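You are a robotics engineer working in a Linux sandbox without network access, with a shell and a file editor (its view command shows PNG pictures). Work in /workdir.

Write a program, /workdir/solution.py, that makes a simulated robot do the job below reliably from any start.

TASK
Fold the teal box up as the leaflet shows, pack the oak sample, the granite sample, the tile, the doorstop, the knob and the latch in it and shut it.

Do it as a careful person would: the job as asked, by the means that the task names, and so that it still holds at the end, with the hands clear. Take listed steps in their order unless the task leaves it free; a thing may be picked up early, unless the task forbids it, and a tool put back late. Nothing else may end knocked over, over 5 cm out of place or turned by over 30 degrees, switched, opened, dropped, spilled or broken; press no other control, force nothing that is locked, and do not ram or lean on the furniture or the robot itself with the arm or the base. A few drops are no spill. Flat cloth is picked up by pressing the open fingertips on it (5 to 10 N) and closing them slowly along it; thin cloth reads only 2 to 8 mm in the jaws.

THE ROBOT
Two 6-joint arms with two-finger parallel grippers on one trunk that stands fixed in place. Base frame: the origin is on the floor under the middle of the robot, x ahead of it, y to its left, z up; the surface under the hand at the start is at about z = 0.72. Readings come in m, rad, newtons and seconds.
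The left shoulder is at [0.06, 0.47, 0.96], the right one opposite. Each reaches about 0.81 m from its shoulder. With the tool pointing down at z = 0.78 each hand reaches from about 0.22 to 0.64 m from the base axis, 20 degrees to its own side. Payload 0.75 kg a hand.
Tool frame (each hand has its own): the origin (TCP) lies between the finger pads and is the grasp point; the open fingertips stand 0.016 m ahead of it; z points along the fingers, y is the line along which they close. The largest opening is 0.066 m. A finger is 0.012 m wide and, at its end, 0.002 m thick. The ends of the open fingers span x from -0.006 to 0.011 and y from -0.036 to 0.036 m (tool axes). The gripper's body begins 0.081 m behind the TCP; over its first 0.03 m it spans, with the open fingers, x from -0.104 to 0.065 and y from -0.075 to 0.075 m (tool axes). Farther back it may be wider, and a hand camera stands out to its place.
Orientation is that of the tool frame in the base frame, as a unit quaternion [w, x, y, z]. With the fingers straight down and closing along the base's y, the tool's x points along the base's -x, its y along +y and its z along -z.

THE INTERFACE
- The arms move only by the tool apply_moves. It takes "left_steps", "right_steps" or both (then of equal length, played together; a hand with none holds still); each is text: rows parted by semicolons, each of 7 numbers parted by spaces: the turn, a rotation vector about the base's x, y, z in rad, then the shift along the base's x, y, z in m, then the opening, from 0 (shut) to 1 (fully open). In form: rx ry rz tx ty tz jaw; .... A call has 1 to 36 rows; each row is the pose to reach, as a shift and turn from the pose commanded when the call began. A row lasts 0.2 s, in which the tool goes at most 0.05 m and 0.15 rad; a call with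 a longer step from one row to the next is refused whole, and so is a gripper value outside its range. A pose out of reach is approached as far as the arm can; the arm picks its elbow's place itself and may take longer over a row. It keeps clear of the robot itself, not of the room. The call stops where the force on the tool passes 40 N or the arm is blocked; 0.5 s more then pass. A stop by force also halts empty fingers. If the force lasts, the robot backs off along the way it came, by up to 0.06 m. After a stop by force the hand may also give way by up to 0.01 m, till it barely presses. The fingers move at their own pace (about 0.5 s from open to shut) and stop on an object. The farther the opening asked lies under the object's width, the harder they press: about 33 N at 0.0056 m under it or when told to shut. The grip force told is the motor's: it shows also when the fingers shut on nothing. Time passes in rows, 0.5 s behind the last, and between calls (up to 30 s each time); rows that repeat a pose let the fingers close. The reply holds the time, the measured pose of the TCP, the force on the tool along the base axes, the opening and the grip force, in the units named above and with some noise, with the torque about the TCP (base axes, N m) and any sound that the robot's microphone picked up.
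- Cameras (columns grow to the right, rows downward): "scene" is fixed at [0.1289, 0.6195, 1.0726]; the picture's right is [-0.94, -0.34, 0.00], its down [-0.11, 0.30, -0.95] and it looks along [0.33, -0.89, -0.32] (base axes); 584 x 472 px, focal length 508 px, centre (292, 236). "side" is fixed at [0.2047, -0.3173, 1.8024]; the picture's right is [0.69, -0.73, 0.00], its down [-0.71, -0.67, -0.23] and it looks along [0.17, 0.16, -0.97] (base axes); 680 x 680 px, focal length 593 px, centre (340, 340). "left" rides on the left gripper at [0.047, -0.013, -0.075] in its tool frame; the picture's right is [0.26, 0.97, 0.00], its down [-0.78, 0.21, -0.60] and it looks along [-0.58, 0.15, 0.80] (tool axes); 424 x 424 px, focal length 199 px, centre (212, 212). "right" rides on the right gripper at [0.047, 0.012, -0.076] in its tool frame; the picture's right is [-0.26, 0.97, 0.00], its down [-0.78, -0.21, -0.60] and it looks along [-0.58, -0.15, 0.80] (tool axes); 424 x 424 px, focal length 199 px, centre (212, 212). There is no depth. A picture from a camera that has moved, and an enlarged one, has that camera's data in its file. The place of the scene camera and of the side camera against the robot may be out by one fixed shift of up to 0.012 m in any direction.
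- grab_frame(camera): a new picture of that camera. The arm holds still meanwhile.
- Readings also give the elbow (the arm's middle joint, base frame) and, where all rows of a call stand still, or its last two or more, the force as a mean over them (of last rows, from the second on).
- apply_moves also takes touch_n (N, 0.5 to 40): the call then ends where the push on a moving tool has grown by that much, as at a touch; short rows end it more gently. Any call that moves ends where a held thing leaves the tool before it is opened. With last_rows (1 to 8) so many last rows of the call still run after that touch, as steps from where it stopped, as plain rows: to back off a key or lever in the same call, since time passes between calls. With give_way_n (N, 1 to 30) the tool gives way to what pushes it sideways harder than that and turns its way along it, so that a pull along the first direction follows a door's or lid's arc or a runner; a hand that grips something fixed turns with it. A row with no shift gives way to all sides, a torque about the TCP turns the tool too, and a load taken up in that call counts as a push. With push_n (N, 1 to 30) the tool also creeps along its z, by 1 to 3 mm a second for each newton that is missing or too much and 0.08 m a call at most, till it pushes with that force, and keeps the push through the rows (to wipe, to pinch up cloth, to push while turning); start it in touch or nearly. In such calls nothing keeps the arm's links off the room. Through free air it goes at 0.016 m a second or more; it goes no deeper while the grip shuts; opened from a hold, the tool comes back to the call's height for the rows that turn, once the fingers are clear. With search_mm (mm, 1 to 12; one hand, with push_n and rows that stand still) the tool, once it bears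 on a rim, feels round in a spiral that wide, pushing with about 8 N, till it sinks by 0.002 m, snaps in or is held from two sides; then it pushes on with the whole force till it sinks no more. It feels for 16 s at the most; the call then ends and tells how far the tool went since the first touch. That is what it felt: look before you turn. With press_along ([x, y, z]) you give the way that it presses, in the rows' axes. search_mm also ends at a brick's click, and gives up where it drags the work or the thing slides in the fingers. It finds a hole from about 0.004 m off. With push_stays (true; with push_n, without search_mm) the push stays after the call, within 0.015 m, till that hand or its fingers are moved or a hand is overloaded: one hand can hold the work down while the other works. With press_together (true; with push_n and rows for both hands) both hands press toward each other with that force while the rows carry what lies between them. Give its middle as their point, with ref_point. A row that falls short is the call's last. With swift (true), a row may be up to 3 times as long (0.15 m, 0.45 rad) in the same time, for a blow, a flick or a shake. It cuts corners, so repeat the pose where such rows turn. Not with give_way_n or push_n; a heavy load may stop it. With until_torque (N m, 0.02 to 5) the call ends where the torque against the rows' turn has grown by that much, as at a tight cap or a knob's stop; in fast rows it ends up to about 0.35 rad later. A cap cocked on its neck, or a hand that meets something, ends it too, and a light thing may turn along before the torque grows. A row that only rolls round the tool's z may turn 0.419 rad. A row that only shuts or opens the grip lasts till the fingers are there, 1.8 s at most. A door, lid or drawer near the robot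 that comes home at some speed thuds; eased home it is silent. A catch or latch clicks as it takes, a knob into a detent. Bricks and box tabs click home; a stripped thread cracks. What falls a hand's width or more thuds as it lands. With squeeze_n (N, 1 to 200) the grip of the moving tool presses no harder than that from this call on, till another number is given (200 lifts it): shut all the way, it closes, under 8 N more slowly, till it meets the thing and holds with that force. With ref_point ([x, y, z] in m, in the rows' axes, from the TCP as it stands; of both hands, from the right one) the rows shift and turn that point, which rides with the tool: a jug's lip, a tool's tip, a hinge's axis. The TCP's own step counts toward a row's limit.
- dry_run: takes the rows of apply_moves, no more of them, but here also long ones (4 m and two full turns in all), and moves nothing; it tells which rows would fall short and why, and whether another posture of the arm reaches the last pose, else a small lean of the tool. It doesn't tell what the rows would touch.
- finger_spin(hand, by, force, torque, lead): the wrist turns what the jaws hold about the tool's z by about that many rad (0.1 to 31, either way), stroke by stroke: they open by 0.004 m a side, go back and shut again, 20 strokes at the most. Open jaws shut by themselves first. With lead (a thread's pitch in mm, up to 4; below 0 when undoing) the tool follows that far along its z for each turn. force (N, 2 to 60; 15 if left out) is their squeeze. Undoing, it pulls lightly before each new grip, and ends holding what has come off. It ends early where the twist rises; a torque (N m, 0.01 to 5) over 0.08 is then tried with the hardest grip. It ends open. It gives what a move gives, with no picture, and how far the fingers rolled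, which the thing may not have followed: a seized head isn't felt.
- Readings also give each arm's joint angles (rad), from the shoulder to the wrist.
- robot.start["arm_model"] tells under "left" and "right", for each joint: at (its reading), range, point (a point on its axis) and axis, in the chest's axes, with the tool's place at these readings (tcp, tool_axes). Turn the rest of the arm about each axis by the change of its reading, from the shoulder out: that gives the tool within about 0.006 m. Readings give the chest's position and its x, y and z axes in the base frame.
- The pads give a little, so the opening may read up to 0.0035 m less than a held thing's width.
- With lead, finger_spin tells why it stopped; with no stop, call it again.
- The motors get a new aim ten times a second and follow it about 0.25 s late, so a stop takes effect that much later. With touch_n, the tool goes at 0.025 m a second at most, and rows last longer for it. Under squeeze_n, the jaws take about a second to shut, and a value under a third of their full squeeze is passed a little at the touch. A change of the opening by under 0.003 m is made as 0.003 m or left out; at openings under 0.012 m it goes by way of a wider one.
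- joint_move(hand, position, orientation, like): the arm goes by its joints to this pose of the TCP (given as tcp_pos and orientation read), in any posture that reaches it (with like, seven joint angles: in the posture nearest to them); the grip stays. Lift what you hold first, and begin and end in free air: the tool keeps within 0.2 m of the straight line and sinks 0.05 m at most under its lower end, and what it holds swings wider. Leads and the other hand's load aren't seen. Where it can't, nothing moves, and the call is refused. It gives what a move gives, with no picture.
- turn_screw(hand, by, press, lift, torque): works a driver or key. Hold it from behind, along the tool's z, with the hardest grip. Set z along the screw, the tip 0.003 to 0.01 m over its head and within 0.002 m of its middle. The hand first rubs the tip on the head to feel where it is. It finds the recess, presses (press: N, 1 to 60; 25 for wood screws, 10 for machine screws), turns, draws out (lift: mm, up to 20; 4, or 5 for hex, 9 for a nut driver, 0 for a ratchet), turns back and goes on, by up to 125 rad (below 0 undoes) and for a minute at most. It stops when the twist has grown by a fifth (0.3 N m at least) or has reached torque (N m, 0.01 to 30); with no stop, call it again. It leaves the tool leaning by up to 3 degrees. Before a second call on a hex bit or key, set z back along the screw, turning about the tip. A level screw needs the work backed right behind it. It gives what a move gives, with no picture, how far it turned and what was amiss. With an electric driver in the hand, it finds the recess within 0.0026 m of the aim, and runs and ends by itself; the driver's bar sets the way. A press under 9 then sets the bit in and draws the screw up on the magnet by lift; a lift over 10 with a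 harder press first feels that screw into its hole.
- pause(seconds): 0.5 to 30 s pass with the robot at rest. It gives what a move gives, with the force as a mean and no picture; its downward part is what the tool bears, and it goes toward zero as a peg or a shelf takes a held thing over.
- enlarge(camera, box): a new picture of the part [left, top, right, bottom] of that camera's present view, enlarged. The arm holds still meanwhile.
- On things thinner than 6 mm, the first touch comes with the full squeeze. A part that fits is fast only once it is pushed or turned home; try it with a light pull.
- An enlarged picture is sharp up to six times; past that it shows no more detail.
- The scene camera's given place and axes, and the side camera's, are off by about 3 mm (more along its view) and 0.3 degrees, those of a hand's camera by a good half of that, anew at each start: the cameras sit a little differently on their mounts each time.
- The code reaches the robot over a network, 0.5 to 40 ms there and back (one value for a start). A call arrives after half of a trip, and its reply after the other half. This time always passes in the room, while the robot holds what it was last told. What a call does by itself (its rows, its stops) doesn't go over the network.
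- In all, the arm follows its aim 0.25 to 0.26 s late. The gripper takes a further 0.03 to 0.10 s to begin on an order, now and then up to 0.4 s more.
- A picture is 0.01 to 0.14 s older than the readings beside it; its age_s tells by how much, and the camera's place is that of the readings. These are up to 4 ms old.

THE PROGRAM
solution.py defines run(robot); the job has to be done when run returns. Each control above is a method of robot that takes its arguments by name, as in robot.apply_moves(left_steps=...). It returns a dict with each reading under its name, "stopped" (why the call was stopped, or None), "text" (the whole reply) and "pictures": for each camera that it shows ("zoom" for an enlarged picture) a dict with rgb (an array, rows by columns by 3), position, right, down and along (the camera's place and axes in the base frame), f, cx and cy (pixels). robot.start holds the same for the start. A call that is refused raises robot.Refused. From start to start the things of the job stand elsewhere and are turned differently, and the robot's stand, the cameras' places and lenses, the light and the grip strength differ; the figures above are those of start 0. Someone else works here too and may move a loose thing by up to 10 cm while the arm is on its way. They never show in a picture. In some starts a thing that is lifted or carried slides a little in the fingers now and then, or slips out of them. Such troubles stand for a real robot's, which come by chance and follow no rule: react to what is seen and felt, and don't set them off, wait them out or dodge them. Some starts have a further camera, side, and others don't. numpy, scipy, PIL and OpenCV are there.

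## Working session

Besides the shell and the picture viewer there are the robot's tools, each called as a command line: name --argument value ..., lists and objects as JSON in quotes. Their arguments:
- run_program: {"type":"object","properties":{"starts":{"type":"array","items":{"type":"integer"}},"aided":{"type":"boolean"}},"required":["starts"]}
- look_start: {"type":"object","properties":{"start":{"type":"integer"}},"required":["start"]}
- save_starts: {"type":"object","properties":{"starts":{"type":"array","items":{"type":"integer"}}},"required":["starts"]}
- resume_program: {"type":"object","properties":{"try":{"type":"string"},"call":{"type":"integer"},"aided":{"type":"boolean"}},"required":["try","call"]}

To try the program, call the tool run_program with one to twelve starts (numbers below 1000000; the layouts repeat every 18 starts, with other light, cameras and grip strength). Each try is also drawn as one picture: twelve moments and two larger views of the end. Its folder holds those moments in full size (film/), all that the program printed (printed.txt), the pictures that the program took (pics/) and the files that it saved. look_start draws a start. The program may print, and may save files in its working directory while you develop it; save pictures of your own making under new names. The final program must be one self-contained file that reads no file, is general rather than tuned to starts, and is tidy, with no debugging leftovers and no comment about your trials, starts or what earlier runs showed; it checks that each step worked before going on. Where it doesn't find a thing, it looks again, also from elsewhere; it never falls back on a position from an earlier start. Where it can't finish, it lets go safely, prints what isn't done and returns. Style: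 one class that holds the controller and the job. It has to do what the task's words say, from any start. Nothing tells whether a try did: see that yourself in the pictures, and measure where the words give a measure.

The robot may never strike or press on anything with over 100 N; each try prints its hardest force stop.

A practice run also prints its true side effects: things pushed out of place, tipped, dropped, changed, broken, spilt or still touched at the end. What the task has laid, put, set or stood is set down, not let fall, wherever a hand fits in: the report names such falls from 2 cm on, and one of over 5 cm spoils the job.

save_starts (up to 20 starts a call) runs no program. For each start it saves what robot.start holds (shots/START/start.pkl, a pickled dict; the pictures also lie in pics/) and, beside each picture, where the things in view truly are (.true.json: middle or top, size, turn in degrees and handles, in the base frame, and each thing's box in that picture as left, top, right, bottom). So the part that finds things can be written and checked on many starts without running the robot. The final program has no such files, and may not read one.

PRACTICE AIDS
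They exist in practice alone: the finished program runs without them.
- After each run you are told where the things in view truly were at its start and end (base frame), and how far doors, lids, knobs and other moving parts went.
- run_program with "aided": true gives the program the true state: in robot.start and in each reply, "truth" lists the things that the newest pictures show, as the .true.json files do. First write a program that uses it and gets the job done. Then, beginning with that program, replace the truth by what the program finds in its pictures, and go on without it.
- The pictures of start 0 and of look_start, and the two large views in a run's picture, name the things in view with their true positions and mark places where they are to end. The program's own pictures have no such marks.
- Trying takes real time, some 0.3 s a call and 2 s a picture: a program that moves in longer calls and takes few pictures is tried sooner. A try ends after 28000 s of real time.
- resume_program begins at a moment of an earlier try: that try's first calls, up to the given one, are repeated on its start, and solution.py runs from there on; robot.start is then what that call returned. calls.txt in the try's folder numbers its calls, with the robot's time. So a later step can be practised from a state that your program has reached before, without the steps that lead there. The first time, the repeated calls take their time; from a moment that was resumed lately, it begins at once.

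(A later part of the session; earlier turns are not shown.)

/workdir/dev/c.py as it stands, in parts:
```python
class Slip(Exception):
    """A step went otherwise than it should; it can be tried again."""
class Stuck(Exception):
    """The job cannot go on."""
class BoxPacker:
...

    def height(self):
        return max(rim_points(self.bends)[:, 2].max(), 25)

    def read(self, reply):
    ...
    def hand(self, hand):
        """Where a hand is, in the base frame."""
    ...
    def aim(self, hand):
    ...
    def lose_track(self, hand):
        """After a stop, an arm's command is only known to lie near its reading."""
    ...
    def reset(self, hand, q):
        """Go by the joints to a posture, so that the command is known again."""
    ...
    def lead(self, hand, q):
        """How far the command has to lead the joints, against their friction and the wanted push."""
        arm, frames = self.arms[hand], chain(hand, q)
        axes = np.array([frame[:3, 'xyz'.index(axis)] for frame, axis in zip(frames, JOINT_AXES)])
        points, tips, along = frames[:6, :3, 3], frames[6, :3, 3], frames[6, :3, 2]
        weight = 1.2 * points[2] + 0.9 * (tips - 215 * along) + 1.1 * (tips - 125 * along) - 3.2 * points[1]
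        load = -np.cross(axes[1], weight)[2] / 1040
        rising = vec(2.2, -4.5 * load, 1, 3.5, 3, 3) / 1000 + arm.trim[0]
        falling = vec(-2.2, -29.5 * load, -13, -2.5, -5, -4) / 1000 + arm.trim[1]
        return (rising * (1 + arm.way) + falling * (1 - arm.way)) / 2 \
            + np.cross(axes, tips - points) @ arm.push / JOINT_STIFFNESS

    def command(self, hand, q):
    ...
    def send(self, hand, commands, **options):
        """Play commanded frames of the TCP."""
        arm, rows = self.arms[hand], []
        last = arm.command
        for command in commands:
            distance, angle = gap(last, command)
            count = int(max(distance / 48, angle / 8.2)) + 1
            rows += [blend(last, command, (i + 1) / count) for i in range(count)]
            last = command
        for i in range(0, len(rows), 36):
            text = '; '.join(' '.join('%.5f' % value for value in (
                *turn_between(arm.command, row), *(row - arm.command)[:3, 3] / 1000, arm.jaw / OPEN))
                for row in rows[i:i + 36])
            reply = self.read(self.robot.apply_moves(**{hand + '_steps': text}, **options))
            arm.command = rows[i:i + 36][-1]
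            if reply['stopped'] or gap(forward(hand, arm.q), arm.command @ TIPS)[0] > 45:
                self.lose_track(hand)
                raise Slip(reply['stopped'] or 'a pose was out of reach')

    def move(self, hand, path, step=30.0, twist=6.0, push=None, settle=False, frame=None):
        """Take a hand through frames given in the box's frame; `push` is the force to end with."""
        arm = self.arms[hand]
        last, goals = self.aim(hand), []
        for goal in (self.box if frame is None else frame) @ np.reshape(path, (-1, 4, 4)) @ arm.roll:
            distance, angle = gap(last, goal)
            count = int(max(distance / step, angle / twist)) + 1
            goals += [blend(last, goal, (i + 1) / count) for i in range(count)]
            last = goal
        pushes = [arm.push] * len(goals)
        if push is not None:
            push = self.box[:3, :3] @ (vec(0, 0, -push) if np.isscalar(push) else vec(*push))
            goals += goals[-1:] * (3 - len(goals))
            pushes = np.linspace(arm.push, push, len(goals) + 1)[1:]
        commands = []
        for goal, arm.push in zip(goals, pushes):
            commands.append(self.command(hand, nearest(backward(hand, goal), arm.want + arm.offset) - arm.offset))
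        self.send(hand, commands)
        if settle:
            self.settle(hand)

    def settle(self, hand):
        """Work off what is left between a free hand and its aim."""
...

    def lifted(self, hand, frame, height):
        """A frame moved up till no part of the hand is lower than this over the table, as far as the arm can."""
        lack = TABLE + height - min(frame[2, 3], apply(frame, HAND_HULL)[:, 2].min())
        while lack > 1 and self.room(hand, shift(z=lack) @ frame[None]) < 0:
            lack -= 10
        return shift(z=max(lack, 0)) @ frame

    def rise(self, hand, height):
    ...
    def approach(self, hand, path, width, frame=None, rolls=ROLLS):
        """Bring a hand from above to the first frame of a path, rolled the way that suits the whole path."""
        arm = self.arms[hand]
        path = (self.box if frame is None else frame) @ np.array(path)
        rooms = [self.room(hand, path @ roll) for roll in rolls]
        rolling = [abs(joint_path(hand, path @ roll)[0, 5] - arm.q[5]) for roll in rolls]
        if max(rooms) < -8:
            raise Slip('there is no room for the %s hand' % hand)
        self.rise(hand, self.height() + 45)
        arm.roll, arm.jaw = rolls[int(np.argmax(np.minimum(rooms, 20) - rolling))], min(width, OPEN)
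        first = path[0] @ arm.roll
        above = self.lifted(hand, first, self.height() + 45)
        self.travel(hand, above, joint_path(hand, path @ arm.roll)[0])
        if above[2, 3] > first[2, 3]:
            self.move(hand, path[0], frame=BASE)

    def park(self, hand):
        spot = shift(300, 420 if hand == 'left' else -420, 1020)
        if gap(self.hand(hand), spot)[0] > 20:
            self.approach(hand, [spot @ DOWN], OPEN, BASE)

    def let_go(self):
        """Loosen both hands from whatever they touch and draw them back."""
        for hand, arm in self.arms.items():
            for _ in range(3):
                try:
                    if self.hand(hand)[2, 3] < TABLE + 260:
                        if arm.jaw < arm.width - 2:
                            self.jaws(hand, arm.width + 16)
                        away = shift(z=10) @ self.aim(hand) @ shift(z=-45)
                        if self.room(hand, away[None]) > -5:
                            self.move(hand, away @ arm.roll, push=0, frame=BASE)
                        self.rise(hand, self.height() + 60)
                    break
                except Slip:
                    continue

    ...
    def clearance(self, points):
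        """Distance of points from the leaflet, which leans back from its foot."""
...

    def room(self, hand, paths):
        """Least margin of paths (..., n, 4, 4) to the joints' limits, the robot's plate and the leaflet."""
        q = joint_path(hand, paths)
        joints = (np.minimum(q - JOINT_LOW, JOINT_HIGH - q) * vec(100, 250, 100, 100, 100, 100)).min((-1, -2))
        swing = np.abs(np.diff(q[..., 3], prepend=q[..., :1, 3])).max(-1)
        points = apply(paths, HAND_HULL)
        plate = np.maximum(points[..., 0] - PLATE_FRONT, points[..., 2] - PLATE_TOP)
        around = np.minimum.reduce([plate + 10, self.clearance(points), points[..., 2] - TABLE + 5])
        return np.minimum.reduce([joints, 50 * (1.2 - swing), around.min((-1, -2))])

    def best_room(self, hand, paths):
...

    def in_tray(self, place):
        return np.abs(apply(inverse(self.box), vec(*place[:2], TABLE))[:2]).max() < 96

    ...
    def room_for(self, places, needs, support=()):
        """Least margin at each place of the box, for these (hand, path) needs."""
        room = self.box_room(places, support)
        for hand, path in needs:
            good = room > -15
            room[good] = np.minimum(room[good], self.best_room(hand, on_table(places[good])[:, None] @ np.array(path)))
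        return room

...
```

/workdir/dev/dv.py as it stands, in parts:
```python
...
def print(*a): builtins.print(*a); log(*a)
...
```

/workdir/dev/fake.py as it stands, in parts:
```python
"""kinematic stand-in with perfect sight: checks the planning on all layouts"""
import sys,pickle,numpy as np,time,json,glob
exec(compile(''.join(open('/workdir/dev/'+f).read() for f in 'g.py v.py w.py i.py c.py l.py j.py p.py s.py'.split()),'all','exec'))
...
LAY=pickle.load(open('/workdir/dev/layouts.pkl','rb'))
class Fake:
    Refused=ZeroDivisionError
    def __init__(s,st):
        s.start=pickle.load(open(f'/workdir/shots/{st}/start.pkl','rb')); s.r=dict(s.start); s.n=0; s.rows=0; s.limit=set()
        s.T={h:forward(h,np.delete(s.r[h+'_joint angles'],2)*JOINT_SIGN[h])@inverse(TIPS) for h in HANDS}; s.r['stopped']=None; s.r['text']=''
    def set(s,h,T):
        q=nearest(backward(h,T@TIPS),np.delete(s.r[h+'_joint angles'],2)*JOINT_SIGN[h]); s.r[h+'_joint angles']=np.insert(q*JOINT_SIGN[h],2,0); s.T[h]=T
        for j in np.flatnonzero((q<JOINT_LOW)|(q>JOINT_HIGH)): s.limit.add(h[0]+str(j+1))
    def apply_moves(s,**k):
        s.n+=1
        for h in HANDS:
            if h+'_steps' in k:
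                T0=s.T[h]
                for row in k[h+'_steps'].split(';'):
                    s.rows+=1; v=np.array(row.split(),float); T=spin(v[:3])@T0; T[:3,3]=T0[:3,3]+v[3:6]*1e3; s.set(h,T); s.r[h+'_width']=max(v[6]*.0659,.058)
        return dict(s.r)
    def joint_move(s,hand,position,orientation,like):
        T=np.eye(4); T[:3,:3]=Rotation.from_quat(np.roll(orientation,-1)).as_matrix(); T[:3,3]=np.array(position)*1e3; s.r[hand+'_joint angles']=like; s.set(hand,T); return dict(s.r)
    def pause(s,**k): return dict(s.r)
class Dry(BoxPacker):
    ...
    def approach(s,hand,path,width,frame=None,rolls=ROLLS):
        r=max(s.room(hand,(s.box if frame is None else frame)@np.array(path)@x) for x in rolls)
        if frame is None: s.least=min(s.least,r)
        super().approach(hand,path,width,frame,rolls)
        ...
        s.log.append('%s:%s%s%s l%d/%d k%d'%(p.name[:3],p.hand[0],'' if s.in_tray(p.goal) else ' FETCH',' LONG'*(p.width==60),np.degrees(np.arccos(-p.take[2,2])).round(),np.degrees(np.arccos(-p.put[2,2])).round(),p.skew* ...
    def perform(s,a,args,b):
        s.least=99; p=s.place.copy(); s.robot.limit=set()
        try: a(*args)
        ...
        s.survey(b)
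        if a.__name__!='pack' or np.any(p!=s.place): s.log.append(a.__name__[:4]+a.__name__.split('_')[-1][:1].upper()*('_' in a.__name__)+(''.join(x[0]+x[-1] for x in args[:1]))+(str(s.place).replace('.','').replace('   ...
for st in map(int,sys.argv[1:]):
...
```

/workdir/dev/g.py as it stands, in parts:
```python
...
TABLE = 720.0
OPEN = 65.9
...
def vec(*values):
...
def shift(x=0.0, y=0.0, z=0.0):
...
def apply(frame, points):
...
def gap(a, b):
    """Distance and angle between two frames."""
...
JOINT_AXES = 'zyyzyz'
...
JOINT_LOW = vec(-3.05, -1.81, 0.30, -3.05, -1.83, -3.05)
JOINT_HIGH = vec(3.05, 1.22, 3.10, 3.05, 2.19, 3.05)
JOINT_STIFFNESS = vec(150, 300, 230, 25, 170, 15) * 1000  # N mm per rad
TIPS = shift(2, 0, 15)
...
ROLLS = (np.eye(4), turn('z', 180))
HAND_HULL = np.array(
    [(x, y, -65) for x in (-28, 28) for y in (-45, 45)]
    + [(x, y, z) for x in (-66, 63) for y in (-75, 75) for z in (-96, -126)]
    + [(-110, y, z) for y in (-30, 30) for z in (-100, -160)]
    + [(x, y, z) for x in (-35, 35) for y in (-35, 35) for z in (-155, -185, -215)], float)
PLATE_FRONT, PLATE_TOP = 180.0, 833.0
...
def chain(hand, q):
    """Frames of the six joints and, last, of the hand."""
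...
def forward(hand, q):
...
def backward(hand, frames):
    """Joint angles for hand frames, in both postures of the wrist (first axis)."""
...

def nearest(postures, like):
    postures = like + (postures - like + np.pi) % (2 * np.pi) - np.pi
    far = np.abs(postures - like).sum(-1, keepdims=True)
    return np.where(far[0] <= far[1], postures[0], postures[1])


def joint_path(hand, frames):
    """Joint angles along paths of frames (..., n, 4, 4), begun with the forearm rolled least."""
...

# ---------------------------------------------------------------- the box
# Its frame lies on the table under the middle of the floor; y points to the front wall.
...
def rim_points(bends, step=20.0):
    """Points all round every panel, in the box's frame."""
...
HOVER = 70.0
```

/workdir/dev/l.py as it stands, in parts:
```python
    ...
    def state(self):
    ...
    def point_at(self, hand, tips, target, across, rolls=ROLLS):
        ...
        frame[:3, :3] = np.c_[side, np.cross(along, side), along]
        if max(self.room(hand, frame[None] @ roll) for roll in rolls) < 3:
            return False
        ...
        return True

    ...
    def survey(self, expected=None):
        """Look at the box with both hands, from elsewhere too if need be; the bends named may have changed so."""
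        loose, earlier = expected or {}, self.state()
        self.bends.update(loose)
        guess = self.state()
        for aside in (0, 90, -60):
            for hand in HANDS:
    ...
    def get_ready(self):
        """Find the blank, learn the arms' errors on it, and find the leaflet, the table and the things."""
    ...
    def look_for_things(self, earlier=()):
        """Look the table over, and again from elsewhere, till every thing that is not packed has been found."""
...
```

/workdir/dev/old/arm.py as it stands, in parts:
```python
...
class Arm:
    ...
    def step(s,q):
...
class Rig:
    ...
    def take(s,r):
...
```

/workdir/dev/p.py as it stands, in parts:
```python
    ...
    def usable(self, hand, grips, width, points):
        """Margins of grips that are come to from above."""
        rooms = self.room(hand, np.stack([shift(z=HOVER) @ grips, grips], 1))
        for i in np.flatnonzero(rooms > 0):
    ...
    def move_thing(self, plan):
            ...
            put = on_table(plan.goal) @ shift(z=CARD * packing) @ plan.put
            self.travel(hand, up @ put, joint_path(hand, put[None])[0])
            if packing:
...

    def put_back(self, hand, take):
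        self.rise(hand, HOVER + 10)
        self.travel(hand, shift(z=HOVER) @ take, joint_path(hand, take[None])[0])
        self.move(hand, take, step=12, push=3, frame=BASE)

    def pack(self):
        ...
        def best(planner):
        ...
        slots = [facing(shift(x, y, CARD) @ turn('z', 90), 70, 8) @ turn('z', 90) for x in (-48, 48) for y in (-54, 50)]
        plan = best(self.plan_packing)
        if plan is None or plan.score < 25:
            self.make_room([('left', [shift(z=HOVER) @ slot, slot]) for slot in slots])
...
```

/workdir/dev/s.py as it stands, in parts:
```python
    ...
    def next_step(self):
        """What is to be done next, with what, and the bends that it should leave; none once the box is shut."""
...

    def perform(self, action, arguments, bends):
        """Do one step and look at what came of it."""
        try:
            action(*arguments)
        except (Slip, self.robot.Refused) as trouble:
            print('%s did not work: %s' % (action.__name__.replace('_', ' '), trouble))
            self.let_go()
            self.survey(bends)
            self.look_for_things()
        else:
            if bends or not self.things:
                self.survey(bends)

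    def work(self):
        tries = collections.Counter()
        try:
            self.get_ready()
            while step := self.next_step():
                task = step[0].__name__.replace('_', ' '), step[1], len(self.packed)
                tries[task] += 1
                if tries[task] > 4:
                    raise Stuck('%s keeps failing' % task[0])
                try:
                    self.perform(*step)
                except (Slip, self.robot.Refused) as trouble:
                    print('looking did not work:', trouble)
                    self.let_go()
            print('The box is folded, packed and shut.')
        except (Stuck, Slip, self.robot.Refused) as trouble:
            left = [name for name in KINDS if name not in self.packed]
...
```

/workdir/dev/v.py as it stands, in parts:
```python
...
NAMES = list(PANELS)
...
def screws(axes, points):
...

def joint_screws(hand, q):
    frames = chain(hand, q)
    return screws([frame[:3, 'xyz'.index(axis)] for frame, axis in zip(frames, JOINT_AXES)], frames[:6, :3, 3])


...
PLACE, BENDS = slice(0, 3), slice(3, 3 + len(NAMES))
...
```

resume_program --try "runs/045_start6" --call 95 --aided true

```text
start 6: the program ran to its end; ended at 331 s after 80 calls; force stops 0; side effects: none; picture: runs/046_start6/film.png
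truly, at the start (base frame, m): teal box middle [0.447, -0.156, 0.721], turned -170.0 degrees; oak sample middle [0.268, 0.173, 0.729], turned -67.0 degrees; teal box inside top [0.447, -0.158, 0.723], turned -170.0 degrees; granite sample middle [0.565, 0.218, 0.729], turned -100.0 degrees; tile middle [0.437, 0.289, 0.729], turned 39.0 degrees; doorstop middle [0.36, 0.123, 0.731], turned -65.0 degrees; knob middle [0.588, 0.107, 0.731], turned -72.0 degrees; latch middle [0.464, 0.148, 0.73], turned 172.0 degrees; teal box right front ear middle [0.306, -0.051, 0.721], turned to -0.0 degrees (shut 90.0, open 0.0); teal box right side middle [0.327, -0.177, 0.721], turned to 0.0 degrees (shut 90.0, open 0.0); teal box front wall middle [0.425, -0.032, 0.721], turned to -0.0 degrees (shut 90.0, open 0.0); teal box wall top middle [0.421, -0.004, 0.721], turned to -0.0 degrees (shut 90.0, open 0.0); teal box inner wall middle [0.416, 0.023, 0.721], turned to 0.0 degrees (shut 90.0, open 0.0); teal box right back ear middle [0.349, -0.301, 0.721], turned to 0.0 degrees (shut 90.0, open 0.0); teal box back wall middle [0.468, -0.281, 0.721], turned to -0.0 degrees (shut 90.0, open 0.0); teal box left front ear middle [0.544, -0.01, 0.721], turned to -0.0 degrees (shut 90.0, open 0.0)
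truly, at the end (base frame, m): teal box middle [0.471, -0.326, 0.722], turned -164.0 degrees; oak sample middle [0.268, 0.173, 0.729], turned -67.0 degrees; teal box inside top [0.472, -0.327, 0.723], turned -164.0 degrees; granite sample middle [0.565, 0.218, 0.729], turned -100.0 degrees; tile middle [0.437, 0.289, 0.729], turned 39.0 degrees; doorstop middle [0.36, 0.123, 0.731], turned -65.0 degrees; knob middle [0.588, 0.107, 0.731], turned -72.0 degrees; latch middle [0.464, 0.148, 0.73], turned 172.0 degrees; teal box right side middle [0.356, -0.359, 0.73], turned to 19.3 degrees (shut 90.0, open 0.0); teal box right back ear middle [0.391, -0.48, 0.73], turned to 0.2 degrees (shut 90.0, open 0.0); teal box right front ear middle [0.324, -0.237, 0.738], turned to 18.6 degrees (shut 90.0, open 0.0); teal box back wall middle [0.506, -0.447, 0.722], turned to -0.0 degrees (shut 90.0, open 0.0); teal box right lid wing middle [0.433, -0.597, 0.722], turned to 0.0 degrees (shut 90.0, open 0.0); teal box front wall middle [0.436, -0.204, 0.722], turned to 0.0 degrees (shut 90.0, open 0.0); teal box wall top middle [0.429, -0.178, 0.722], turned to 0.1 degrees (shut 90.0, open 0.0); teal box lid middle [0.539, -0.563, 0.721], turned to 0.0 degrees (shut 90.0, open 0.0)
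truly, parts that move: teal box right front ear turns from 90 (shut) to 0 (open) degrees: -0 at the start, -0 to 50.4 on the way, 18.6 at the end; teal box right side turns from 90 (shut) to 0 (open) degrees: 0 at the start, -0.1 to 54.3 on the way, 19.3 at the end; teal box front wall turns from 90 (shut) to 0 (open) degrees: -0 at the start, -0 to 0.1 on the way, 0 at the end; teal box wall top turns from 90 (shut) to 0 (open) degrees: -0 at the start, -0 to 0.1 on the way, 0.1 at the end; teal box inner wall turns from 90 (shut) to 0 (open) degrees: 0 at the start, 0 to 0 on the way, -0 at the end; teal box right back ear turns from 90 (shut) to 0 (open) degrees: 0 at the start, 0 to 0.3 on the way, 0.2 at the end; teal box back wall turns from 90 (shut) to 0 (open) degrees: -0 at the start, -0.1 to -0 on the way, -0 at the end; teal box left front ear turns from 90 (shut) to 0 (open) degrees: -0 at the start, -0 to 47.9 on the way, 20.4 at the end
stand side did not work: the right hand met something on its way
95 stand_side s- things oak [1 3 2] gran[2 2 1] tile[-1 1 1] door[1 2] knob[1 2] latc[1 1 0] | s- 19
stand side did not work: the right hand met something on its way
112 stand_side s- things oak [3 3 1] gran[2 2 0] tile[-1 0 1] door[2 2] knob[1 1] latc[2 1 1] | 
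stand side did not work: the right hand met something on its way
131 stand_side s- (140 err[-3 1 -0] s- 82/19 a[]) | 
looking did not work: a pose was out of reach
141 tip_ear fe+ w55.4 (161 err[0 1 0]  a[0.86 0.86 0.86 0.98]) | fe+ 20
stand side did not work: a pose was out of reach
161 stand_side s- things oak [1 3 1] gran[2 2 1] tile[-2 0 1] door[1 2] knob[1 1] latc[1 1 0] | 
Not done (stand side keeps failing): the box is neither folded up nor shut; not packed: oak sample, granite sample, tile, doorstop, knob, latch.
END calls 175 t 331 cpu 13 {}
```

```bash
cd /workdir; cut -c1-520 runs/046_start6/full.txt | head -24; grep -n REACH runs/046_start6/full.txt | cut -c1-480 | tail -n +3
```

```text
== 95 stand_side s-
   REACH ["right hand out of reach, approached as far as the arm can: row 1 (row 1: the arm can't take that pose from this posture; short by 0.02 m and 0.0 rad)"] {'left': '-0.41 -0.23 2.27 -1.35 0.81 -1.25 want -0.41 -0.23 2.27 -1.36 0.81 -1.24', 'right': '0.43 0.00 2.67 2.00 -0.09 -0.24 want 0.43 0.09 2.68 0.93 -0.10 0.83'}
    97 r move w28.9 e[3 -1 20] box[0 -2 0 0] 
   98 glance by[-1.6 -0.9 0.3] err[-2.4 0.8 0.6] 
    99 r move w28.9 e[0 0 19] box[5 -2 -1 0] s- 20
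stand side did not work: the right hand met something on its way
    100 r move w28.9 e[0 3 19] box[5 -2 -1 0] 
    101 r move w28.9 e[2 2 19] box[5 -2 -1 0] 
   REACH ['right hand out of reach, approached as far as the arm can: row 17 (row 17: joint 4 at its end (1 is at the shoulder); short by 0.017 m and 0.122 rad)'] {'left': '-0.41 -0.23 2.27 -1.35 0.81 -1.25 want -0.41 -0.23 2.27 -1.36 0.81 -1.24', 'right': '0.28 0.07 1.53 3.06 -1.43 -2.87 want 0.25 0.08 1.46 0.00 1.51 -0.00'}
   105 survey at[470 -319 15] by[5 2 -0] err[-0.3 2.8 0.1] agree[0.99] 
95 stand_side s- things oak [1 3 2] gran[2 2 1] tile[-1 1 1] door[1 2] knob[1 2] latc[1 1 0] | s- 19
== 112 stand_side s-
   REACH ["right hand out of reach, approached as far as the arm can: row 1 (row 1: the arm can't take that pose from this posture; short by 0.015 m and 0.017 rad)"] {'left': '-0.58 0.01 1.61 0.04 1.06 -0.81 want -0.58 0.02 1.61 0.05 1.05 -0.81', 'right': '0.44 0.02 2.67 1.89 -0.09 -0.11 want 0.44 0.10 2.68 0.92 -0.10 0.85'}
    114 r move w28.9 e[-1 0 15] box[0 -3 0 0] 
   115 glance by[-1.6 -1.5 0.1] err[-1.9 1.3 0.2] 
    116 r move w28.9 e[-1 0 16] box[1 -2 0 0] 
stand side did not work: the right hand met something on its way
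    117 r move w28.9 e[-3 2 13] box[2 -2 0 0] 
    118 r move w28.9 e[-3 1 14] box[2 -2 0 0] 
    119 r move w28.9 e[-3 2 14] box[2 -2 0 0] 
   REACH ['right hand out of reach, approached as far as the arm can: row 17 (row 17: joint 4 at its end (1 is at the shoulder); short by 0.008 m and 0.07 rad)'] {'left': '-0.42 -0.24 2.28 -1.35 0.79 -1.25 want -0.42 -0.23 2.28 -1.36 0.80 -1.24', 'right': '0.29 0.08 1.50 3.06 -1.46 -2.92 want 0.25 0.09 1.44 0.00 1.52 0.00'}
   124 survey at[470 -320 15] by[2 1 -0] err[-1.2 2.2 0.0] agree[0.99] 
112 stand_side s- things oak [3 3 1] gran[2 2 0] tile[-1 0 1] door[2 2] knob[1 1] latc[2 1 1] | 
== 131 stand_side s-
13:   REACH ["right hand out of reach, approached as far as the arm can: row 1 (row 1: the arm can't take that pose from this posture; short by 0.015 m and 0.017 rad)"] {'left': '-0.58 0.01 1.61 0.04 1.06 -0.81 want -0.58 0.02 1.61 0.05 1.05 -0.81', 'right': '0.44 0.02 2.67 1.89 -0.09 -0.11 want 0.44 0.10 2.68 0.92 -0.10 0.85'}
21:   REACH ['right hand out of reach, approached as far as the arm can: row 17 (row 17: joint 4 at its end (1 is at the shoulder); short by 0.008 m and 0.07 rad)'] {'left': '-0.42 -0.24 2.28 -1.35 0.79 -1.25 want -0.42 -0.23 2.28 -1.36 0.80 -1.24', 'right': '0.29 0.08 1.50 3.06 -1.46 -2.92 want 0.25 0.09 1.44 0.00 1.52 0.00'}
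25:   REACH ["right hand out of reach, approached as far as the arm can: row 18 (row 18: the arm can't take that pose from this posture; short by 0.017 m and 0.07 rad)"] {'left': '-0.57 0.02 1.60 0.04 1.06 -0.81 want -0.58 0.02 1.61 0.05 1.05 -0.81', 'right': '0.42 -0.03 2.64 1.74 0.00 -0.07 want 0.44 0.00 2.67 2.07 -0.09 -0.31'}
33:   REACH ['right hand out of reach, approached as far as the arm can: row 12 (row 12: joint 4 at its end (1 is at the shoulder); short by 0.016 m and 0.105 rad)'] {'left': '-0.41 -0.23 2.28 -1.36 0.80 -1.23 want -0.42 -0.23 2.28 -1.36 0.80 -1.24', 'right': '0.32 0.09 1.77 3.06 -1.07 -2.40 want 0.25 0.09 1.44 0.00 1.52 0.00'}
48:   REACH ["right hand out of reach, approached as far as the arm can: row 1 (row 1: the arm can't take that pose from this posture; short by 0.0 m and 0.07 rad)"] {'left': '-0.41 -0.24 2.29 -1.36 0.80 -1.23 want -0.42 -0.23 2.28 -1.36 0.80 -1.24', 'right': '0.26 1.10 0.98 0.88 1.24 -0.39 want 0.23 1.11 0.99 0.93 1.23 -0.42'}
56:   REACH ['right hand out of reach, approached as far as the arm can: row 19 (row 19: joint 4 at its end (1 is at the shoulder); short by 0.01 m and 0.052 rad)'] {'left': '-0.41 -0.24 2.29 -1.36 0.80 -1.24 want -0.42 -0.23 2.28 -1.36 0.80 -1.24', 'right': '0.40 0.01 2.61 3.04 0.07 -1.48 want 0.39 -0.00 2.68 2.15 -0.06 -0.44'}
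58:   REACH ["right hand out of reach, approached as far as the arm can: row 1 (row 1: the arm can't take that pose from this posture; short by 0.01 m and 0.0 rad)"] {'left': '-0.41 -0.24 2.29 -1.36 0.80 -1.24 want -0.42 -0.23 2.28 -1.36 0.80 -1.24', 'right': '0.41 -0.09 2.63 3.00 0.02 -1.42 want 0.40 -0.26 2.64 3.23 -0.16 -1.67'}
```

```bash
cd /workdir/dev
python3 - <<'EOF'
c=open('c.py').read()
c=c.replace('''            if reply['stopped'] or gap(forward(hand, arm.q), arm.command @ TIPS)[0] > 45:
                self.lose_track(hand)
                raise Slip(reply['stopped'] or 'a pose was out of reach')
''','''            short = 'out of reach' in reply['text']
            arm.lost |= short
            if reply['stopped'] or short and (i + 36 < len(rows) or gap(self.hand(hand), self.aim(hand))[0] > 8):
                self.lose_track(hand)
                raise Slip(reply['stopped'] or 'a pose was out of reach')
        if abs(arm.q[3] - arm.want[3]) > 0.2:
            arm.want = np.r_[arm.want[:3], arm.q[3:]]
''')
c=c.replace('''            commands.append(self.command(hand, nearest(backward(hand, goal), arm.want + arm.offset) - arm.offset))
''','''            q = nearest(backward(hand, goal), arm.want + arm.offset) - arm.offset
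            for between in np.linspace(arm.want, q, int(np.abs(q - arm.want).max() / 0.18) + 2)[1:]:
                commands.append(self.command(hand, between))
''')
c=c.replace('''    def height(self):
        return max(rim_points(self.bends)[:, 2].max(), 25)
''','''    def height(self, **bends):
        return max(rim_points({**self.bends, **bends})[:, 2].max(), 25)
''')
open('c.py','w').write(c)
l=open('l.py').read()
l=l.replace('''        loose, earlier = expected or {}, self.state()
        self.bends.update(loose)
        guess = self.state()
''','''        loose, earlier, guess = expected or {}, self.state(), self.state()
        guess[BENDS] = [loose.get(name, self.bends[name]) for name in NAMES]
''')
l=l.replace("self.rise(hand, self.height() + 45)\n            self.watch","self.rise(hand, max(self.height(), self.height(**loose)) + 45)\n            self.watch")
open('l.py','w').write(l)
s=open('s.py').read()
a=s.index("    def perform"); b=s.index("            print('The box is folded")
s=s[:a]+'''    def perform(self, action, arguments, bends):
        """Do one step and look at what came of it."""
        try:
            action(*arguments)
            if bends or not self.things:
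                self.survey(bends)
            return
        except (Slip, self.robot.Refused) as trouble:
            print('%s did not work: %s' % (action.__name__.replace('_', ' '), trouble))
        for _ in range(3):
            with contextlib.suppress(Slip, self.robot.Refused):
                self.let_go()
                self.survey(bends)
                if action == self.pack:
                    self.look_for_things()
                return
        raise Stuck('the hands do not get to where they can see the box')

    def work(self):
        tries = collections.Counter()
        try:
            self.get_ready()
            while step := self.next_step():
                task = step[0].__name__.replace('_', ' '), step[1], len(self.packed)
                tries[task] += 1
                if tries[task] > 4:
                    raise Stuck('%s keeps failing' % task[0])
                self.perform(*step)
'''+s[b:]
open('s.py','w').write(s)
f=open('fake.py').read()
f=f.replace("s.limit.add(h[0]+str(j+1))","s.limit.add(h[0]+str(j+1)+':'+[x.name for x in traceback.extract_stack() if x.filename=='all'][-3])").replace("import sys,","import traceback,sys,")
open('fake.py','w').write(f)
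EOF
export OMP_NUM_THREADS=1 OPENBLAS_NUM_THREADS=1; python3 fake.py 4 7 8 | grep -o "[a-zA-Z+-]*\(\[[^]]*\]\)\?[!0-9-]*{[^}]*}"; ./mk dev "" 045 95
```

```text
stanSs-!-6{'r4:stand_side', 'r4:take_flap', 'r4:rise', 'r4:take_hold'}
rollI[ 320 -180  0]!7{'l4:approach', 'l6:roll_in', 'l6:rise', 'l4:rise', 'l6:approach', 'l4:roll_in'}
rollI[ 370 -140  24]{'l4:approach', 'l6:roll_in', 'l6:rise', 'l4:rise', 'l6:approach', 'l4:roll_in'}
Ef-{'r4:tip_ear', 'r4:approach', 'r4:rise'}
stanSs-{'r4:stand_side', 'r6:stand_side', 'r4:approach', 'r6:approach', 'r6:take_flap', 'r4:rise', 'r6:rise', 'r6:take_hold'}
```

resume_program --try "runs/045_start6" --call 95 --aided true

```text
start 6: the program ran to its end; ended at 285 s after 66 calls; force stops 0; side effects: none; picture: runs/047_start6/film.png
truly, at the start (base frame, m): teal box middle [0.447, -0.156, 0.721], turned -170.0 degrees; oak sample middle [0.268, 0.173, 0.729], turned -67.0 degrees; teal box inside top [0.447, -0.158, 0.723], turned -170.0 degrees; granite sample middle [0.565, 0.218, 0.729], turned -100.0 degrees; tile middle [0.437, 0.289, 0.729], turned 39.0 degrees; doorstop middle [0.36, 0.123, 0.731], turned -65.0 degrees; knob middle [0.588, 0.107, 0.731], turned -72.0 degrees; latch middle [0.464, 0.148, 0.73], turned 172.0 degrees; teal box right front ear middle [0.306, -0.051, 0.721], turned to -0.0 degrees (shut 90.0, open 0.0); teal box right side middle [0.327, -0.177, 0.721], turned to 0.0 degrees (shut 90.0, open 0.0); teal box front wall middle [0.425, -0.032, 0.721], turned to -0.0 degrees (shut 90.0, open 0.0); teal box wall top middle [0.421, -0.004, 0.721], turned to -0.0 degrees (shut 90.0, open 0.0); teal box inner wall middle [0.416, 0.023, 0.721], turned to 0.0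 degrees (shut 90.0, open 0.0); teal box right back ear middle [0.349, -0.301, 0.721], turned to 0.0 degrees (shut 90.0, open 0.0); teal box back wall middle [0.468, -0.281, 0.721], turned to -0.0 degrees (shut 90.0, open 0.0); teal box left front ear middle [0.544, -0.01, 0.721], turned to -0.0 degrees (shut 90.0, open 0.0)
truly, at the end (base frame, m): teal box middle [0.483, -0.326, 0.722], turned -166.0 degrees; oak sample middle [0.268, 0.173, 0.729], turned -67.0 degrees; teal box inside top [0.483, -0.328, 0.723], turned -166.0 degrees; granite sample middle [0.565, 0.218, 0.729], turned -100.0 degrees; tile middle [0.437, 0.289, 0.729], turned 39.0 degrees; doorstop middle [0.36, 0.123, 0.731], turned -65.0 degrees; knob middle [0.588, 0.107, 0.731], turned -72.0 degrees; latch middle [0.464, 0.148, 0.73], turned 172.0 degrees; teal box right side middle [0.37, -0.354, 0.737], turned to 37.9 degrees (shut 90.0, open 0.0); teal box right back ear middle [0.4, -0.476, 0.736], turned to -0.1 degrees (shut 90.0, open 0.0); teal box right front ear middle [0.347, -0.231, 0.745], turned to 20.8 degrees (shut 90.0, open 0.0); teal box back wall middle [0.513, -0.449, 0.722], turned to 0.0 degrees (shut 90.0, open 0.0); teal box right lid wing middle [0.435, -0.596, 0.722], turned to 0.1 degrees (shut 90.0, open 0.0); teal box front wall middle [0.453, -0.204, 0.722], turned to -0.1 degrees (shut 90.0, open 0.0); teal box lid middle [0.542, -0.567, 0.721], turned to 0.0 degrees (shut 90.0, open 0.0); teal box wall top middle [0.446, -0.177, 0.722], turned to 0.3 degrees (shut 90.0, open 0.0)
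truly, parts that move: teal box right front ear turns from 90 (shut) to 0 (open) degrees: -0 at the start, -0 to 20.8 on the way, 20.8 at the end; teal box right side turns from 90 (shut) to 0 (open) degrees: 0 at the start, 0 to 84.3 on the way, 37.9 at the end; teal box front wall turns from 90 (shut) to 0 (open) degrees: -0 at the start, -1.7 to 0.9 on the way, -0.1 at the end; teal box wall top turns from 90 (shut) to 0 (open) degrees: -0 at the start, -0 to 0.5 on the way, 0.3 at the end; teal box inner wall turns from 90 (shut) to 0 (open) degrees: 0 at the start, 0 to 0.2 on the way, 0 at the end; teal box right back ear turns from 90 (shut) to 0 (open) degrees: 0 at the start, -0.1 to 0.3 on the way, -0.1 at the end; teal box back wall turns from 90 (shut) to 0 (open) degrees: -0 at the start, -2.2 to 0.4 on the way, 0 at the end; teal box left front ear turns from 90 (shut) to 0 (open) degrees: -0 at the start, -0 to 1 on the way, 0.7 at the end
stand side did not work: a pose was out of reach
95 stand_side s- w13.8 | s- 40
stand side did not work: a pose was out of reach
110 stand_side s- w42.4 >[460 -318 15] w1.9 | 
stand side did not work: there is no room for the right hand
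140 stand_side s- w42.4 >[483 -324 14] | fe- 21 s- 38
stand side did not work: there is no room for the right hand
157 stand_side s- | 
Not done (stand side keeps failing): the box is neither folded up nor shut; not packed: oak sample, granite sample, tile, doorstop, knob, latch.
END calls 161 t 285 cpu 6 {}
```

```bash
cd /workdir; cut -c1-460 runs/047_start6/full.txt | head -42
```

```text
== 95 stand_side s-
    97 r move w28.9 e[1 1 0] box[0 -2 0 0] 
   98 glance by[-0.3 -0.8 0.4] err[-1.1 1.0 0.7] 
    101 r move w28.9 e[2 1 1] box[1 -1 -1 0] 
    102 r jaws 0 w13.8 e[4 1 4] box[2 -1 -1 0] s- 31
    103 r move w2.2 e[0 1 -0] box[1 0 0 0] s- 62
   REACH ['right hand out of reach, approached as far as the arm can: row 19 (row 19: joint 4 at its end (1 is at the shoulder); short by 0.002 m and 0.07 rad)'] {'left': '-0.41 -0.23 2.27 -1.35 0.81 -1.25 want -0.41 -0.23 2.27 -1.36 0.81 -1.24', 'right': '0.38 0.37 2.23 3.06 -0.47 -1.36 want 0.32 1.02 1.23 3.22 -1.76 -1.52'}
    104 r move w1.9 e[0 0 0] box[2 -3 0 1] s- 84
stand side did not work: a pose was out of reach
    105 r move w1.9 e[4 2 1] box[2 -1 -1 13] s- 70 back -2
    106 r move w1.9 e[4 2 0] box[-1 -2 -1 17] s- 68
   110 survey at[473 -315 13] by[8 6 -3] err[0.5 2.1 0.5] agree[0.99] 
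95 stand_side s- w13.8 | s- 40
== 110 stand_side s-
    112 r move w61.8 e[-2 0 -1] box[-1 -2 -1 0] s- 40 back 0
   113 glance by[1.0 -1.1 0.1] err[1.4 1.0 0.6] 
    116 r move w61.0 e[3 0 3] box[-2 -1 -1 0] 
    117 r jaws 0 w42.4 e[0 0 -2] box[1 -2 -1 0] fe- 14 s- 38
    118 r move w42.4 e[-4 2 -2] box[-17 0 2 0] 
    119 r move w42.4 e[-4 1 -2] box[-2 1 0 0] 
    120 r jaws 56 w55.1 e[-6 3 1] box[-1 0 -1 0] fe- 16
    121 r move w56.4 e[0 -1 -1] box[0 0 -1 0] 
    122 r move w56.4 e[2 -1 1] box[0 0 -1 0] 
   125 survey at[460 -318 15] by[0 2 -1] err[0.2 2.2 0.0] agree[0.99] fe- 19/16
    127 r move w25.9 e[-6 2 -5] box[-1 -2 0 0] 
   128 glance by[-1.3 -0.8 -0.1] err[-1.2 1.4 -0.0] fe- 19/16
    131 r move w25.9 e[-1 -2 0] box[1 -2 0 0] 
    132 r jaws 0 w1.9 e[9 -3 8] box[-1 -2 -1 0] s- 61
    133 r move w1.9 e[0 -3 0] box[0 -1 -1 1] s- 64
   REACH ['right hand out of reach, approached as far as the arm can: row 20 (row 20: joint 4 at its end (1 is at the shoulder); short by 0.002 m and 0.052 rad)'] {'left': '-0.41 -0.23 2.27 -1.35 0.81 -1.25 want -0.41 -0.23 2.27 -1.36 0.81 -1.24', 'right': '0.39 0.38 2.26 3.06 -0.45 -1.33 want 0.33 1.00 1.29 3.23 -1.73 -1.51'}
    134 r move w1.9 e[0 0 0] box[0 -4 0 0] s- 84
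stand side did not work: a pose was out of reach
    135 r move w1.9 e[2 4 2] box[-5 1 -1 13] s- 71
    136 r move w1.9 e[2 4 0] box[-6 0 -1 19] s- 66 back -2
   140 survey at[468 -316 13] by[9 3 -2] err[0.6 0.9 0.1] agree[0.98] 
110 stand_side s- w42.4 >[460 -318 15] w1.9 | 
== 140 stand_side s-
    142 r move w62.1 e[-3 1 -4] box[-1 -1 0 0] s- 42 back 0
   143 glance by[1.2 -0.2 0.0] err[1.8 0.7 0.1] 
    146 r move w61.3 e[2 1 4] box[-3 0 0 0] 
    147 r jaws 0 w42.4 e[-7 0 -2] box[-4 -2 0 0] fe- 11 s- 40
    148 r move w42.4 e[-4 -2 -1] box[-10 -5 3 0] s- 38
```

```bash
cd /workdir/dev
python3 - <<'EOF'
g=open('g.py').read()
a=g.index("def nearest("); b=g.index("# ---------------------------------------------------------------- the box")
g=g[:a]+'''def follow(hand, frame, like):
    """Joint angles for a frame near the posture `like`, with the wrist bent the same way."""
    return like + (backward(hand, frame)[int(like[4] < 0)] - like + np.pi) % (2 * np.pi) - np.pi


def joint_rates(hand, q):
    """For each joint, how the fingertips shift and the hand turns with it."""
    frames = chain(hand, q)
    axes = np.array([frame[:3, 'xyz'.index(axis)] for frame, axis in zip(frames, JOINT_AXES)])
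    return np.c_[np.cross(axes, frames[6, :3, 3] - frames[:6, :3, 3]), axes]


def lowest(hand, q):
    frame = forward(hand, q)
    return min(frame[2, 3], apply(frame, HAND_HULL)[:, 2].min()) - TABLE


def lift(hand, q, height):
    """Postures by which a hand goes about straight up, till no part of it is lower than this over the table."""
    path = [q]
    while len(path) < 14 and lowest(hand, q) < height:
        rates = joint_rates(hand, q) * vec(1, 1, 1, 150, 150, 150)
        q = q + np.linalg.solve(rates @ rates.T + 500 * np.eye(6), rates[:, 2] * 22)
        path.append(q := np.clip(q, JOINT_LOW + 0.04, JOINT_HIGH - 0.04))
    return np.array(path)


'''+g[b:]
open('g.py','w').write(g)
v=open('v.py').read()
v=v.replace('''def joint_screws(hand, q):
    frames = chain(hand, q)
    return screws([frame[:3, 'xyz'.index(axis)] for frame, axis in zip(frames, JOINT_AXES)], frames[:6, :3, 3])
''','''def joint_screws(hand, q):
    return screws(joint_rates(hand, q)[:, 3:], chain(hand, q)[:6, :3, 3])
''')
open('v.py','w').write(v)
c=open('c.py').read()
c=c.replace('''        arm, frames = self.arms[hand], chain(hand, q)
        axes = np.array([frame[:3, 'xyz'.index(axis)] for frame, axis in zip(frames, JOINT_AXES)])
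''','''        arm, frames, rates = self.arms[hand], chain(hand, q), joint_rates(hand, q)
''').replace("np.cross(axes[1], weight)","np.cross(rates[1, 3:], weight)").replace(''' / 2 \\
            + np.cross(axes, tips - points) @ arm.push / JOINT_STIFFNESS''',''' / 2 + rates[:, :3] @ arm.push / JOINT_STIFFNESS''')
a=c.index("            short = 'out of reach'"); b=c.index("    def move(")
c=c[:a]+'''            arm.lost |= 'out of reach' in reply['text']
            if reply['stopped']:
                self.lose_track(hand)
                raise Slip(reply['stopped'])

'''+c[b:]
c=c.replace("q = nearest(backward(hand, goal), arm.want + arm.offset) - arm.offset","q = follow(hand, goal, arm.want + arm.offset) - arm.offset")
c=c.replace('''        self.send(hand, commands)
        if settle:''','''        self.send(hand, commands)
        if arm.lost and gap(self.hand(hand), self.aim(hand))[0] > 10:
            self.lose_track(hand)
            raise Slip('a pose was out of reach')
        if settle:''')
a=c.index("    def lifted("); b=c.index("    def park(")
c=c[:a]+'''    def glide(self, hand, postures):
        if len(postures):
            self.send(hand, [self.command(hand, q - self.arms[hand].offset) for q in postures])

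    def rise(self, hand, height):
        arm = self.arms[hand]
        arm.push = np.zeros(3)
        self.glide(hand, lift(hand, arm.want + arm.offset, height)[1:])

    def travel(self, hand, goal):
        """By the joints to a posture in the air, in an arc that is high enough to pass the box and the leaflet."""
        arm = self.arms[hand]
        if arm.lost:
            self.reset(hand, arm.q - vec(0, 0.03, 0, 0, 0, 0))
        start = arm.want + arm.offset
        shares = np.linspace(0, 1, int(np.abs(goal - start).max() / 0.13) + 2)
        for arc in (0, 0.08, 0.16, 0.28, 0.4):
            path = start + np.outer(shares, goal - start)
            path[:, 1] -= arc * np.minimum(2 * np.sin(np.pi * shares), 1)
            points = apply(np.array([forward(hand, q) for q in path]), np.r_[HAND_HULL, [(0, 0, 10)]])
            margins = np.minimum(points[..., 2] - TABLE - self.height(), self.clearance(points)).min(1)
            if np.all(margins > np.minimum(np.interp(shares, (0, 1), margins[[0, -1]]) - 4, 25)):
                break
        self.glide(hand, path[1:])
        if arm.lost or np.abs(arm.q - arm.want).max() > 0.4:
            self.reset(hand, arm.want)

    def choose_posture(self, hand, path, rolls):
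        """The roll of the hand and the posture to begin a path in: roomy all along, and near the present one."""
        paths = np.array([path @ roll for roll in rolls])
        rooms, firsts = self.rooms(hand, paths), backward(hand, paths[:, 0])
        if rooms.max() < -8:
            raise Slip('there is no room for the %s hand' % hand)
        scores = np.minimum(rooms, 18) - np.abs(firsts - self.arms[hand].q).sum(-1)
        wrist, roll = np.unravel_index(scores.argmax(), scores.shape)
        return rolls[roll], firsts[wrist, roll]

    def approach(self, hand, path, width, frame=None, rolls=ROLLS):
        """Bring a hand from above to the first frame of a path."""
        arm, height = self.arms[hand], self.height() + 45
        roll, posture = self.choose_posture(hand, (self.box if frame is None else frame) @ np.array(path), rolls)
        self.rise(hand, height)
        arm.roll, arm.jaw = roll, min(width, OPEN)
        descent = lift(hand, posture, height)[::-1]
        self.travel(hand, descent[0])
        self.glide(hand, descent[1:])

'''+c[b:]
a=c.index("    def room(self"); b=c.index("    def in_tray(")
c=c[:a]+'''    def rooms(self, hand, paths):
        """Least margin of paths (..., n, 4, 4) to the joints' limits, the robot's plate, the leaflet and the table.

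        The first axis tells which way the wrist is bent. Where it is nearly straight, the rolls have little margin."""
        q = np.unwrap(backward(hand, paths), axis=-2)
        joints = np.minimum(q - JOINT_LOW, JOINT_HIGH - q) * vec(100, 250, 100, 150, 100, 150)
        joints[..., 3::2] *= np.minimum(np.abs(q[..., 4:5]), 0.7)
        swing = np.abs(np.diff(q[..., 3], prepend=q[..., :1, 3])).max(-1)
        points = apply(paths, HAND_HULL)
        plate = np.maximum(points[..., 0] - PLATE_FRONT, points[..., 2] - PLATE_TOP)
        around = np.minimum.reduce([plate + 10, self.clearance(points), points[..., 2] - TABLE + 5]).min((-1, -2))
        return np.minimum(np.minimum(joints.min((-1, -2)), 25 * (2 - swing)), around)

    def room(self, hand, paths, rolls=ROLLS):
        return np.max([self.rooms(hand, paths @ roll) for roll in rolls], (0, 1))

'''+c[b:]
c=c.replace("self.best_room(","self.room(").replace("if self.room(hand, away[None]) > -5:","if self.room(hand, away[None], ROLLS[:1]) > -5:")
open('c.py','w').write(c)
j=open('j.py').read().replace("self.best_room(","self.room("); open('j.py','w').write(j)
l=open('l.py').read().replace("max(self.room(hand, frame[None] @ roll) for roll in rolls) < 3","self.room(hand, frame[None], rolls) < 3"); open('l.py','w').write(l)
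p=open('p.py').read()
p=p.replace("np.stack([shift(z=HOVER) @ grips, grips], 1))","np.stack([shift(z=HOVER) @ grips, grips], 1), ROLLS[:1])")
p=p.replace("self.travel(hand, up @ put, joint_path(hand, put[None])[0])","self.carry(hand, put)")
p=p.replace('''    def put_back(self, hand, take):
        self.rise(hand, HOVER + 10)
        self.travel(hand, shift(z=HOVER) @ take, joint_path(hand, take[None])[0])
''','''    def carry(self, hand, grip):
        self.travel(hand, self.choose_posture(hand, np.array([shift(z=HOVER) @ grip, grip]), ROLLS[:1])[1])

    def put_back(self, hand, take):
        self.rise(hand, HOVER)
        self.carry(hand, take)
''')
p=p.replace("        plan = best(self.plan_packing)\n        if plan is None or plan.score < 25:","        plan = best(self.plan_packing)\n        if plan is None or plan.score < 25:")
open('p.py','w').write(p)
f=open('fake.py').read()
f=f.replace("class Fake:","""def nearest(postures, like):
    postures = like + (postures - like + np.pi) % (2 * np.pi) - np.pi
    far = np.abs(postures - like).sum(-1, keepdims=True)
    return np.where(far[0] <= far[1], postures[0], postures[1])
class Fake:""").replace("r=max(s.room(hand,(s.box if frame is None else frame)@np.array(path)@x) for x in rolls)","r=s.room(hand,(s.box if frame is None else frame)@np.array(path),rolls)")
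f=f.replace("(str(s.place).replace('.','').replace('  ',' ') if","('[%d,%d,%d]'%tuple(s.place*(.1,.1,1)) if")
open('fake.py','w').write(f)
EOF
cat > dry <<'EOF'
#!/bin/bash
cd /workdir/dev; export OMP_NUM_THREADS=1 OPENBLAS_NUM_THREADS=1; (python3 fake.py 0 1 2 3 4 5 6 7 8 > /tmp/f1 2>&1 &  python3 fake.py 9 10 11 12 13 14 15 16 17 >/tmp/f2 2>&1; wait); cat /tmp/f1 /tmp/f2 | grep -v "^The box" | tr -d "'" > /tmp/dry.txt
python3 - <<'PY'
import re
for l in open('/tmp/dry.txt'):
    w=l.split()
    print(w[0],'slides',len(re.findall(r'\[\d+,',l)),' '.join(x for x in re.findall(r'\S*[!{]\S*|\S+ (?:FETCH|LONG)\S*|FAIL.*|calls.*|.*Error.*',l))[:260])
PY
EOF
chmod +x dry; ./dry
```

```text
0 slides 4 FAIL pack () no hand can take the latch room 40 [350. -20.   8.]
1 slides 7 rollI[43,-14,-32]!6 calls 391 rows 2916 10s
2 slides 9 stanSs-!-2 rollI[31,-22,-16]!-6{l2:roll_in} calls 401 rows 2974 11s
3 slides 8 calls 392 rows 2726 7s
4 slides 7 stanSs+!4 raisSf-[41,-42,0]!7 stanSs-!-6 turnEf-[36,-28,0]!7 calls 384 rows 2854 7s
5 slides 8 calls 389 rows 2732 7s
6 slides 7 calls 382 rows 2766 7s
7 slides 8 calls 390 rows 2655 7s
8 slides 9 calls 400 rows 2762 8s
9 slides 8 calls 390 rows 2812 8s
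10 slides 6 FAIL pack () no hand can take the latch room 99 [350. -20.   8.]
11 slides 7 calls 384 rows 2784 6s
12 slides 7 calls 381 rows 2713 6s
13 slides 8 calls 392 rows 2761 7s
14 slides 10 calls 409 rows 2855 8s
15 slides 8 stanSs-!-3, FAIL pack () no hand can take the granite sample room 99 [420.  60.   0.]
16 slides 8 calls 395 rows 2893 7s
17 slides 7 rollI[38,-18,-8]!5 calls 384 rows 2797 9s
```

```bash
cd /workdir/dev; ./mk dev "" 045 95
```

```text
(no output)
```

resume_program --try "runs/045_start6" --call 95 --aided true

```text
start 6: the program ran to its end; ended at 278 s after 74 calls; force stops 0; side effects: none; picture: runs/048_start6/film.png
truly, at the start (base frame, m): teal box middle [0.447, -0.156, 0.721], turned -170.0 degrees; oak sample middle [0.268, 0.173, 0.729], turned -67.0 degrees; teal box inside top [0.447, -0.158, 0.723], turned -170.0 degrees; granite sample middle [0.565, 0.218, 0.729], turned -100.0 degrees; tile middle [0.437, 0.289, 0.729], turned 39.0 degrees; doorstop middle [0.36, 0.123, 0.731], turned -65.0 degrees; knob middle [0.588, 0.107, 0.731], turned -72.0 degrees; latch middle [0.464, 0.148, 0.73], turned 172.0 degrees; teal box right front ear middle [0.306, -0.051, 0.721], turned to -0.0 degrees (shut 90.0, open 0.0); teal box right side middle [0.327, -0.177, 0.721], turned to 0.0 degrees (shut 90.0, open 0.0); teal box front wall middle [0.425, -0.032, 0.721], turned to -0.0 degrees (shut 90.0, open 0.0); teal box wall top middle [0.421, -0.004, 0.721], turned to -0.0 degrees (shut 90.0, open 0.0); teal box inner wall middle [0.416, 0.023, 0.721], turned to 0.0 degrees (shut 90.0, open 0.0); teal box right back ear middle [0.349, -0.301, 0.721], turned to 0.0 degrees (shut 90.0, open 0.0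); teal box back wall middle [0.468, -0.281, 0.721], turned to -0.0 degrees (shut 90.0, open 0.0); teal box left front ear middle [0.544, -0.01, 0.721], turned to -0.0 degrees (shut 90.0, open 0.0)
truly, at the end (base frame, m): teal box middle [0.381, -0.438, 0.722], turned 110.0 degrees; oak sample middle [0.268, 0.173, 0.729], turned -67.0 degrees; teal box inside top [0.379, -0.439, 0.724], turned 110.0 degrees; granite sample middle [0.565, 0.218, 0.729], turned -100.0 degrees; tile middle [0.437, 0.289, 0.729], turned 39.0 degrees; doorstop middle [0.36, 0.123, 0.731], turned -65.0 degrees; knob middle [0.588, 0.107, 0.731], turned -72.0 degrees; latch middle [0.464, 0.148, 0.73], turned 172.0 degrees; teal box right back ear middle [0.222, -0.369, 0.729], turned to 0.1 degrees (shut 90.0, open 0.0); teal box back wall middle [0.263, -0.482, 0.722], turned to 0.2 degrees (shut 90.0, open 0.0); teal box right side middle [0.34, -0.325, 0.729], turned to 17.5 degrees (shut 90.0, open 0.0); teal box left back ear middle [0.305, -0.595, 0.723], turned to 0.1 degrees (shut 90.0, open 0.0); teal box left side middle [0.423, -0.552, 0.723], turned to -0.1 degrees (shut 90.0, open 0.0); teal box right front ear middle [0.459, -0.285, 0.737], turned to 17.8 degrees (shut 90.0, open 0.0); teal box lid middle [0.149, -0.523, 0.72], turned to -1.6 degrees (shut 90.0, open 0.0); teal box front wall middle [0.5, -0.395, 0.723], turned to 0.4 degrees (shut 90.0, open 0.0)
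truly, parts that move: teal box right front ear turns from 90 (shut) to 0 (open) degrees: -0 at the start, -0 to 18.6 on the way, 17.8 at the end; teal box right side turns from 90 (shut) to 0 (open) degrees: 0 at the start, 0 to 24.2 on the way, 17.5 at the end; teal box front wall turns from 90 (shut) to 0 (open) degrees: -0 at the start, -3.4 to 0.5 on the way, 0.4 at the end; teal box wall top turns from 90 (shut) to 0 (open) degrees: -0 at the start, -0.4 to 0.2 on the way, -0.4 at the end; teal box inner wall turns from 90 (shut) to 0 (open) degrees: 0 at the start, -0.3 to 0.1 on the way, -0.3 at the end; teal box right back ear turns from 90 (shut) to 0 (open) degrees: 0 at the start, 0 to 0.3 on the way, 0.1 at the end; teal box back wall turns from 90 (shut) to 0 (open) degrees: -0 at the start, -0.5 to 0.2 on the way, 0.2 at the end; teal box left front ear turns from 90 (shut) to 0 (open) degrees: -0 at the start, -0 to 1 on the way, 1 at the end
stand side did not work: the right hand holds 17.5 mm
95 stand_side s- w42.4 <thud> >[382 -437 -70] (114 err[2 1 0]  a[0.06 0.06 0.12 0.22 0.07 0.07 0.20 0.98]) w17.5 | s- 18
stand side did not work: the right hand holds 17.8 mm
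128 stand_side s- w17.8 | 
stand side did not work: the right hand holds 17.8 mm
141 stand_side s- w17.8 | 
stand side did not work: the right hand holds 17.8 mm
154 stand_side s- w17.8 | 
Not done (stand side keeps failing): the box is neither folded up nor shut; not packed: oak sample, granite sample, tile, doorstop, knob, latch.
END calls 169 t 278 cpu 13 {}
```

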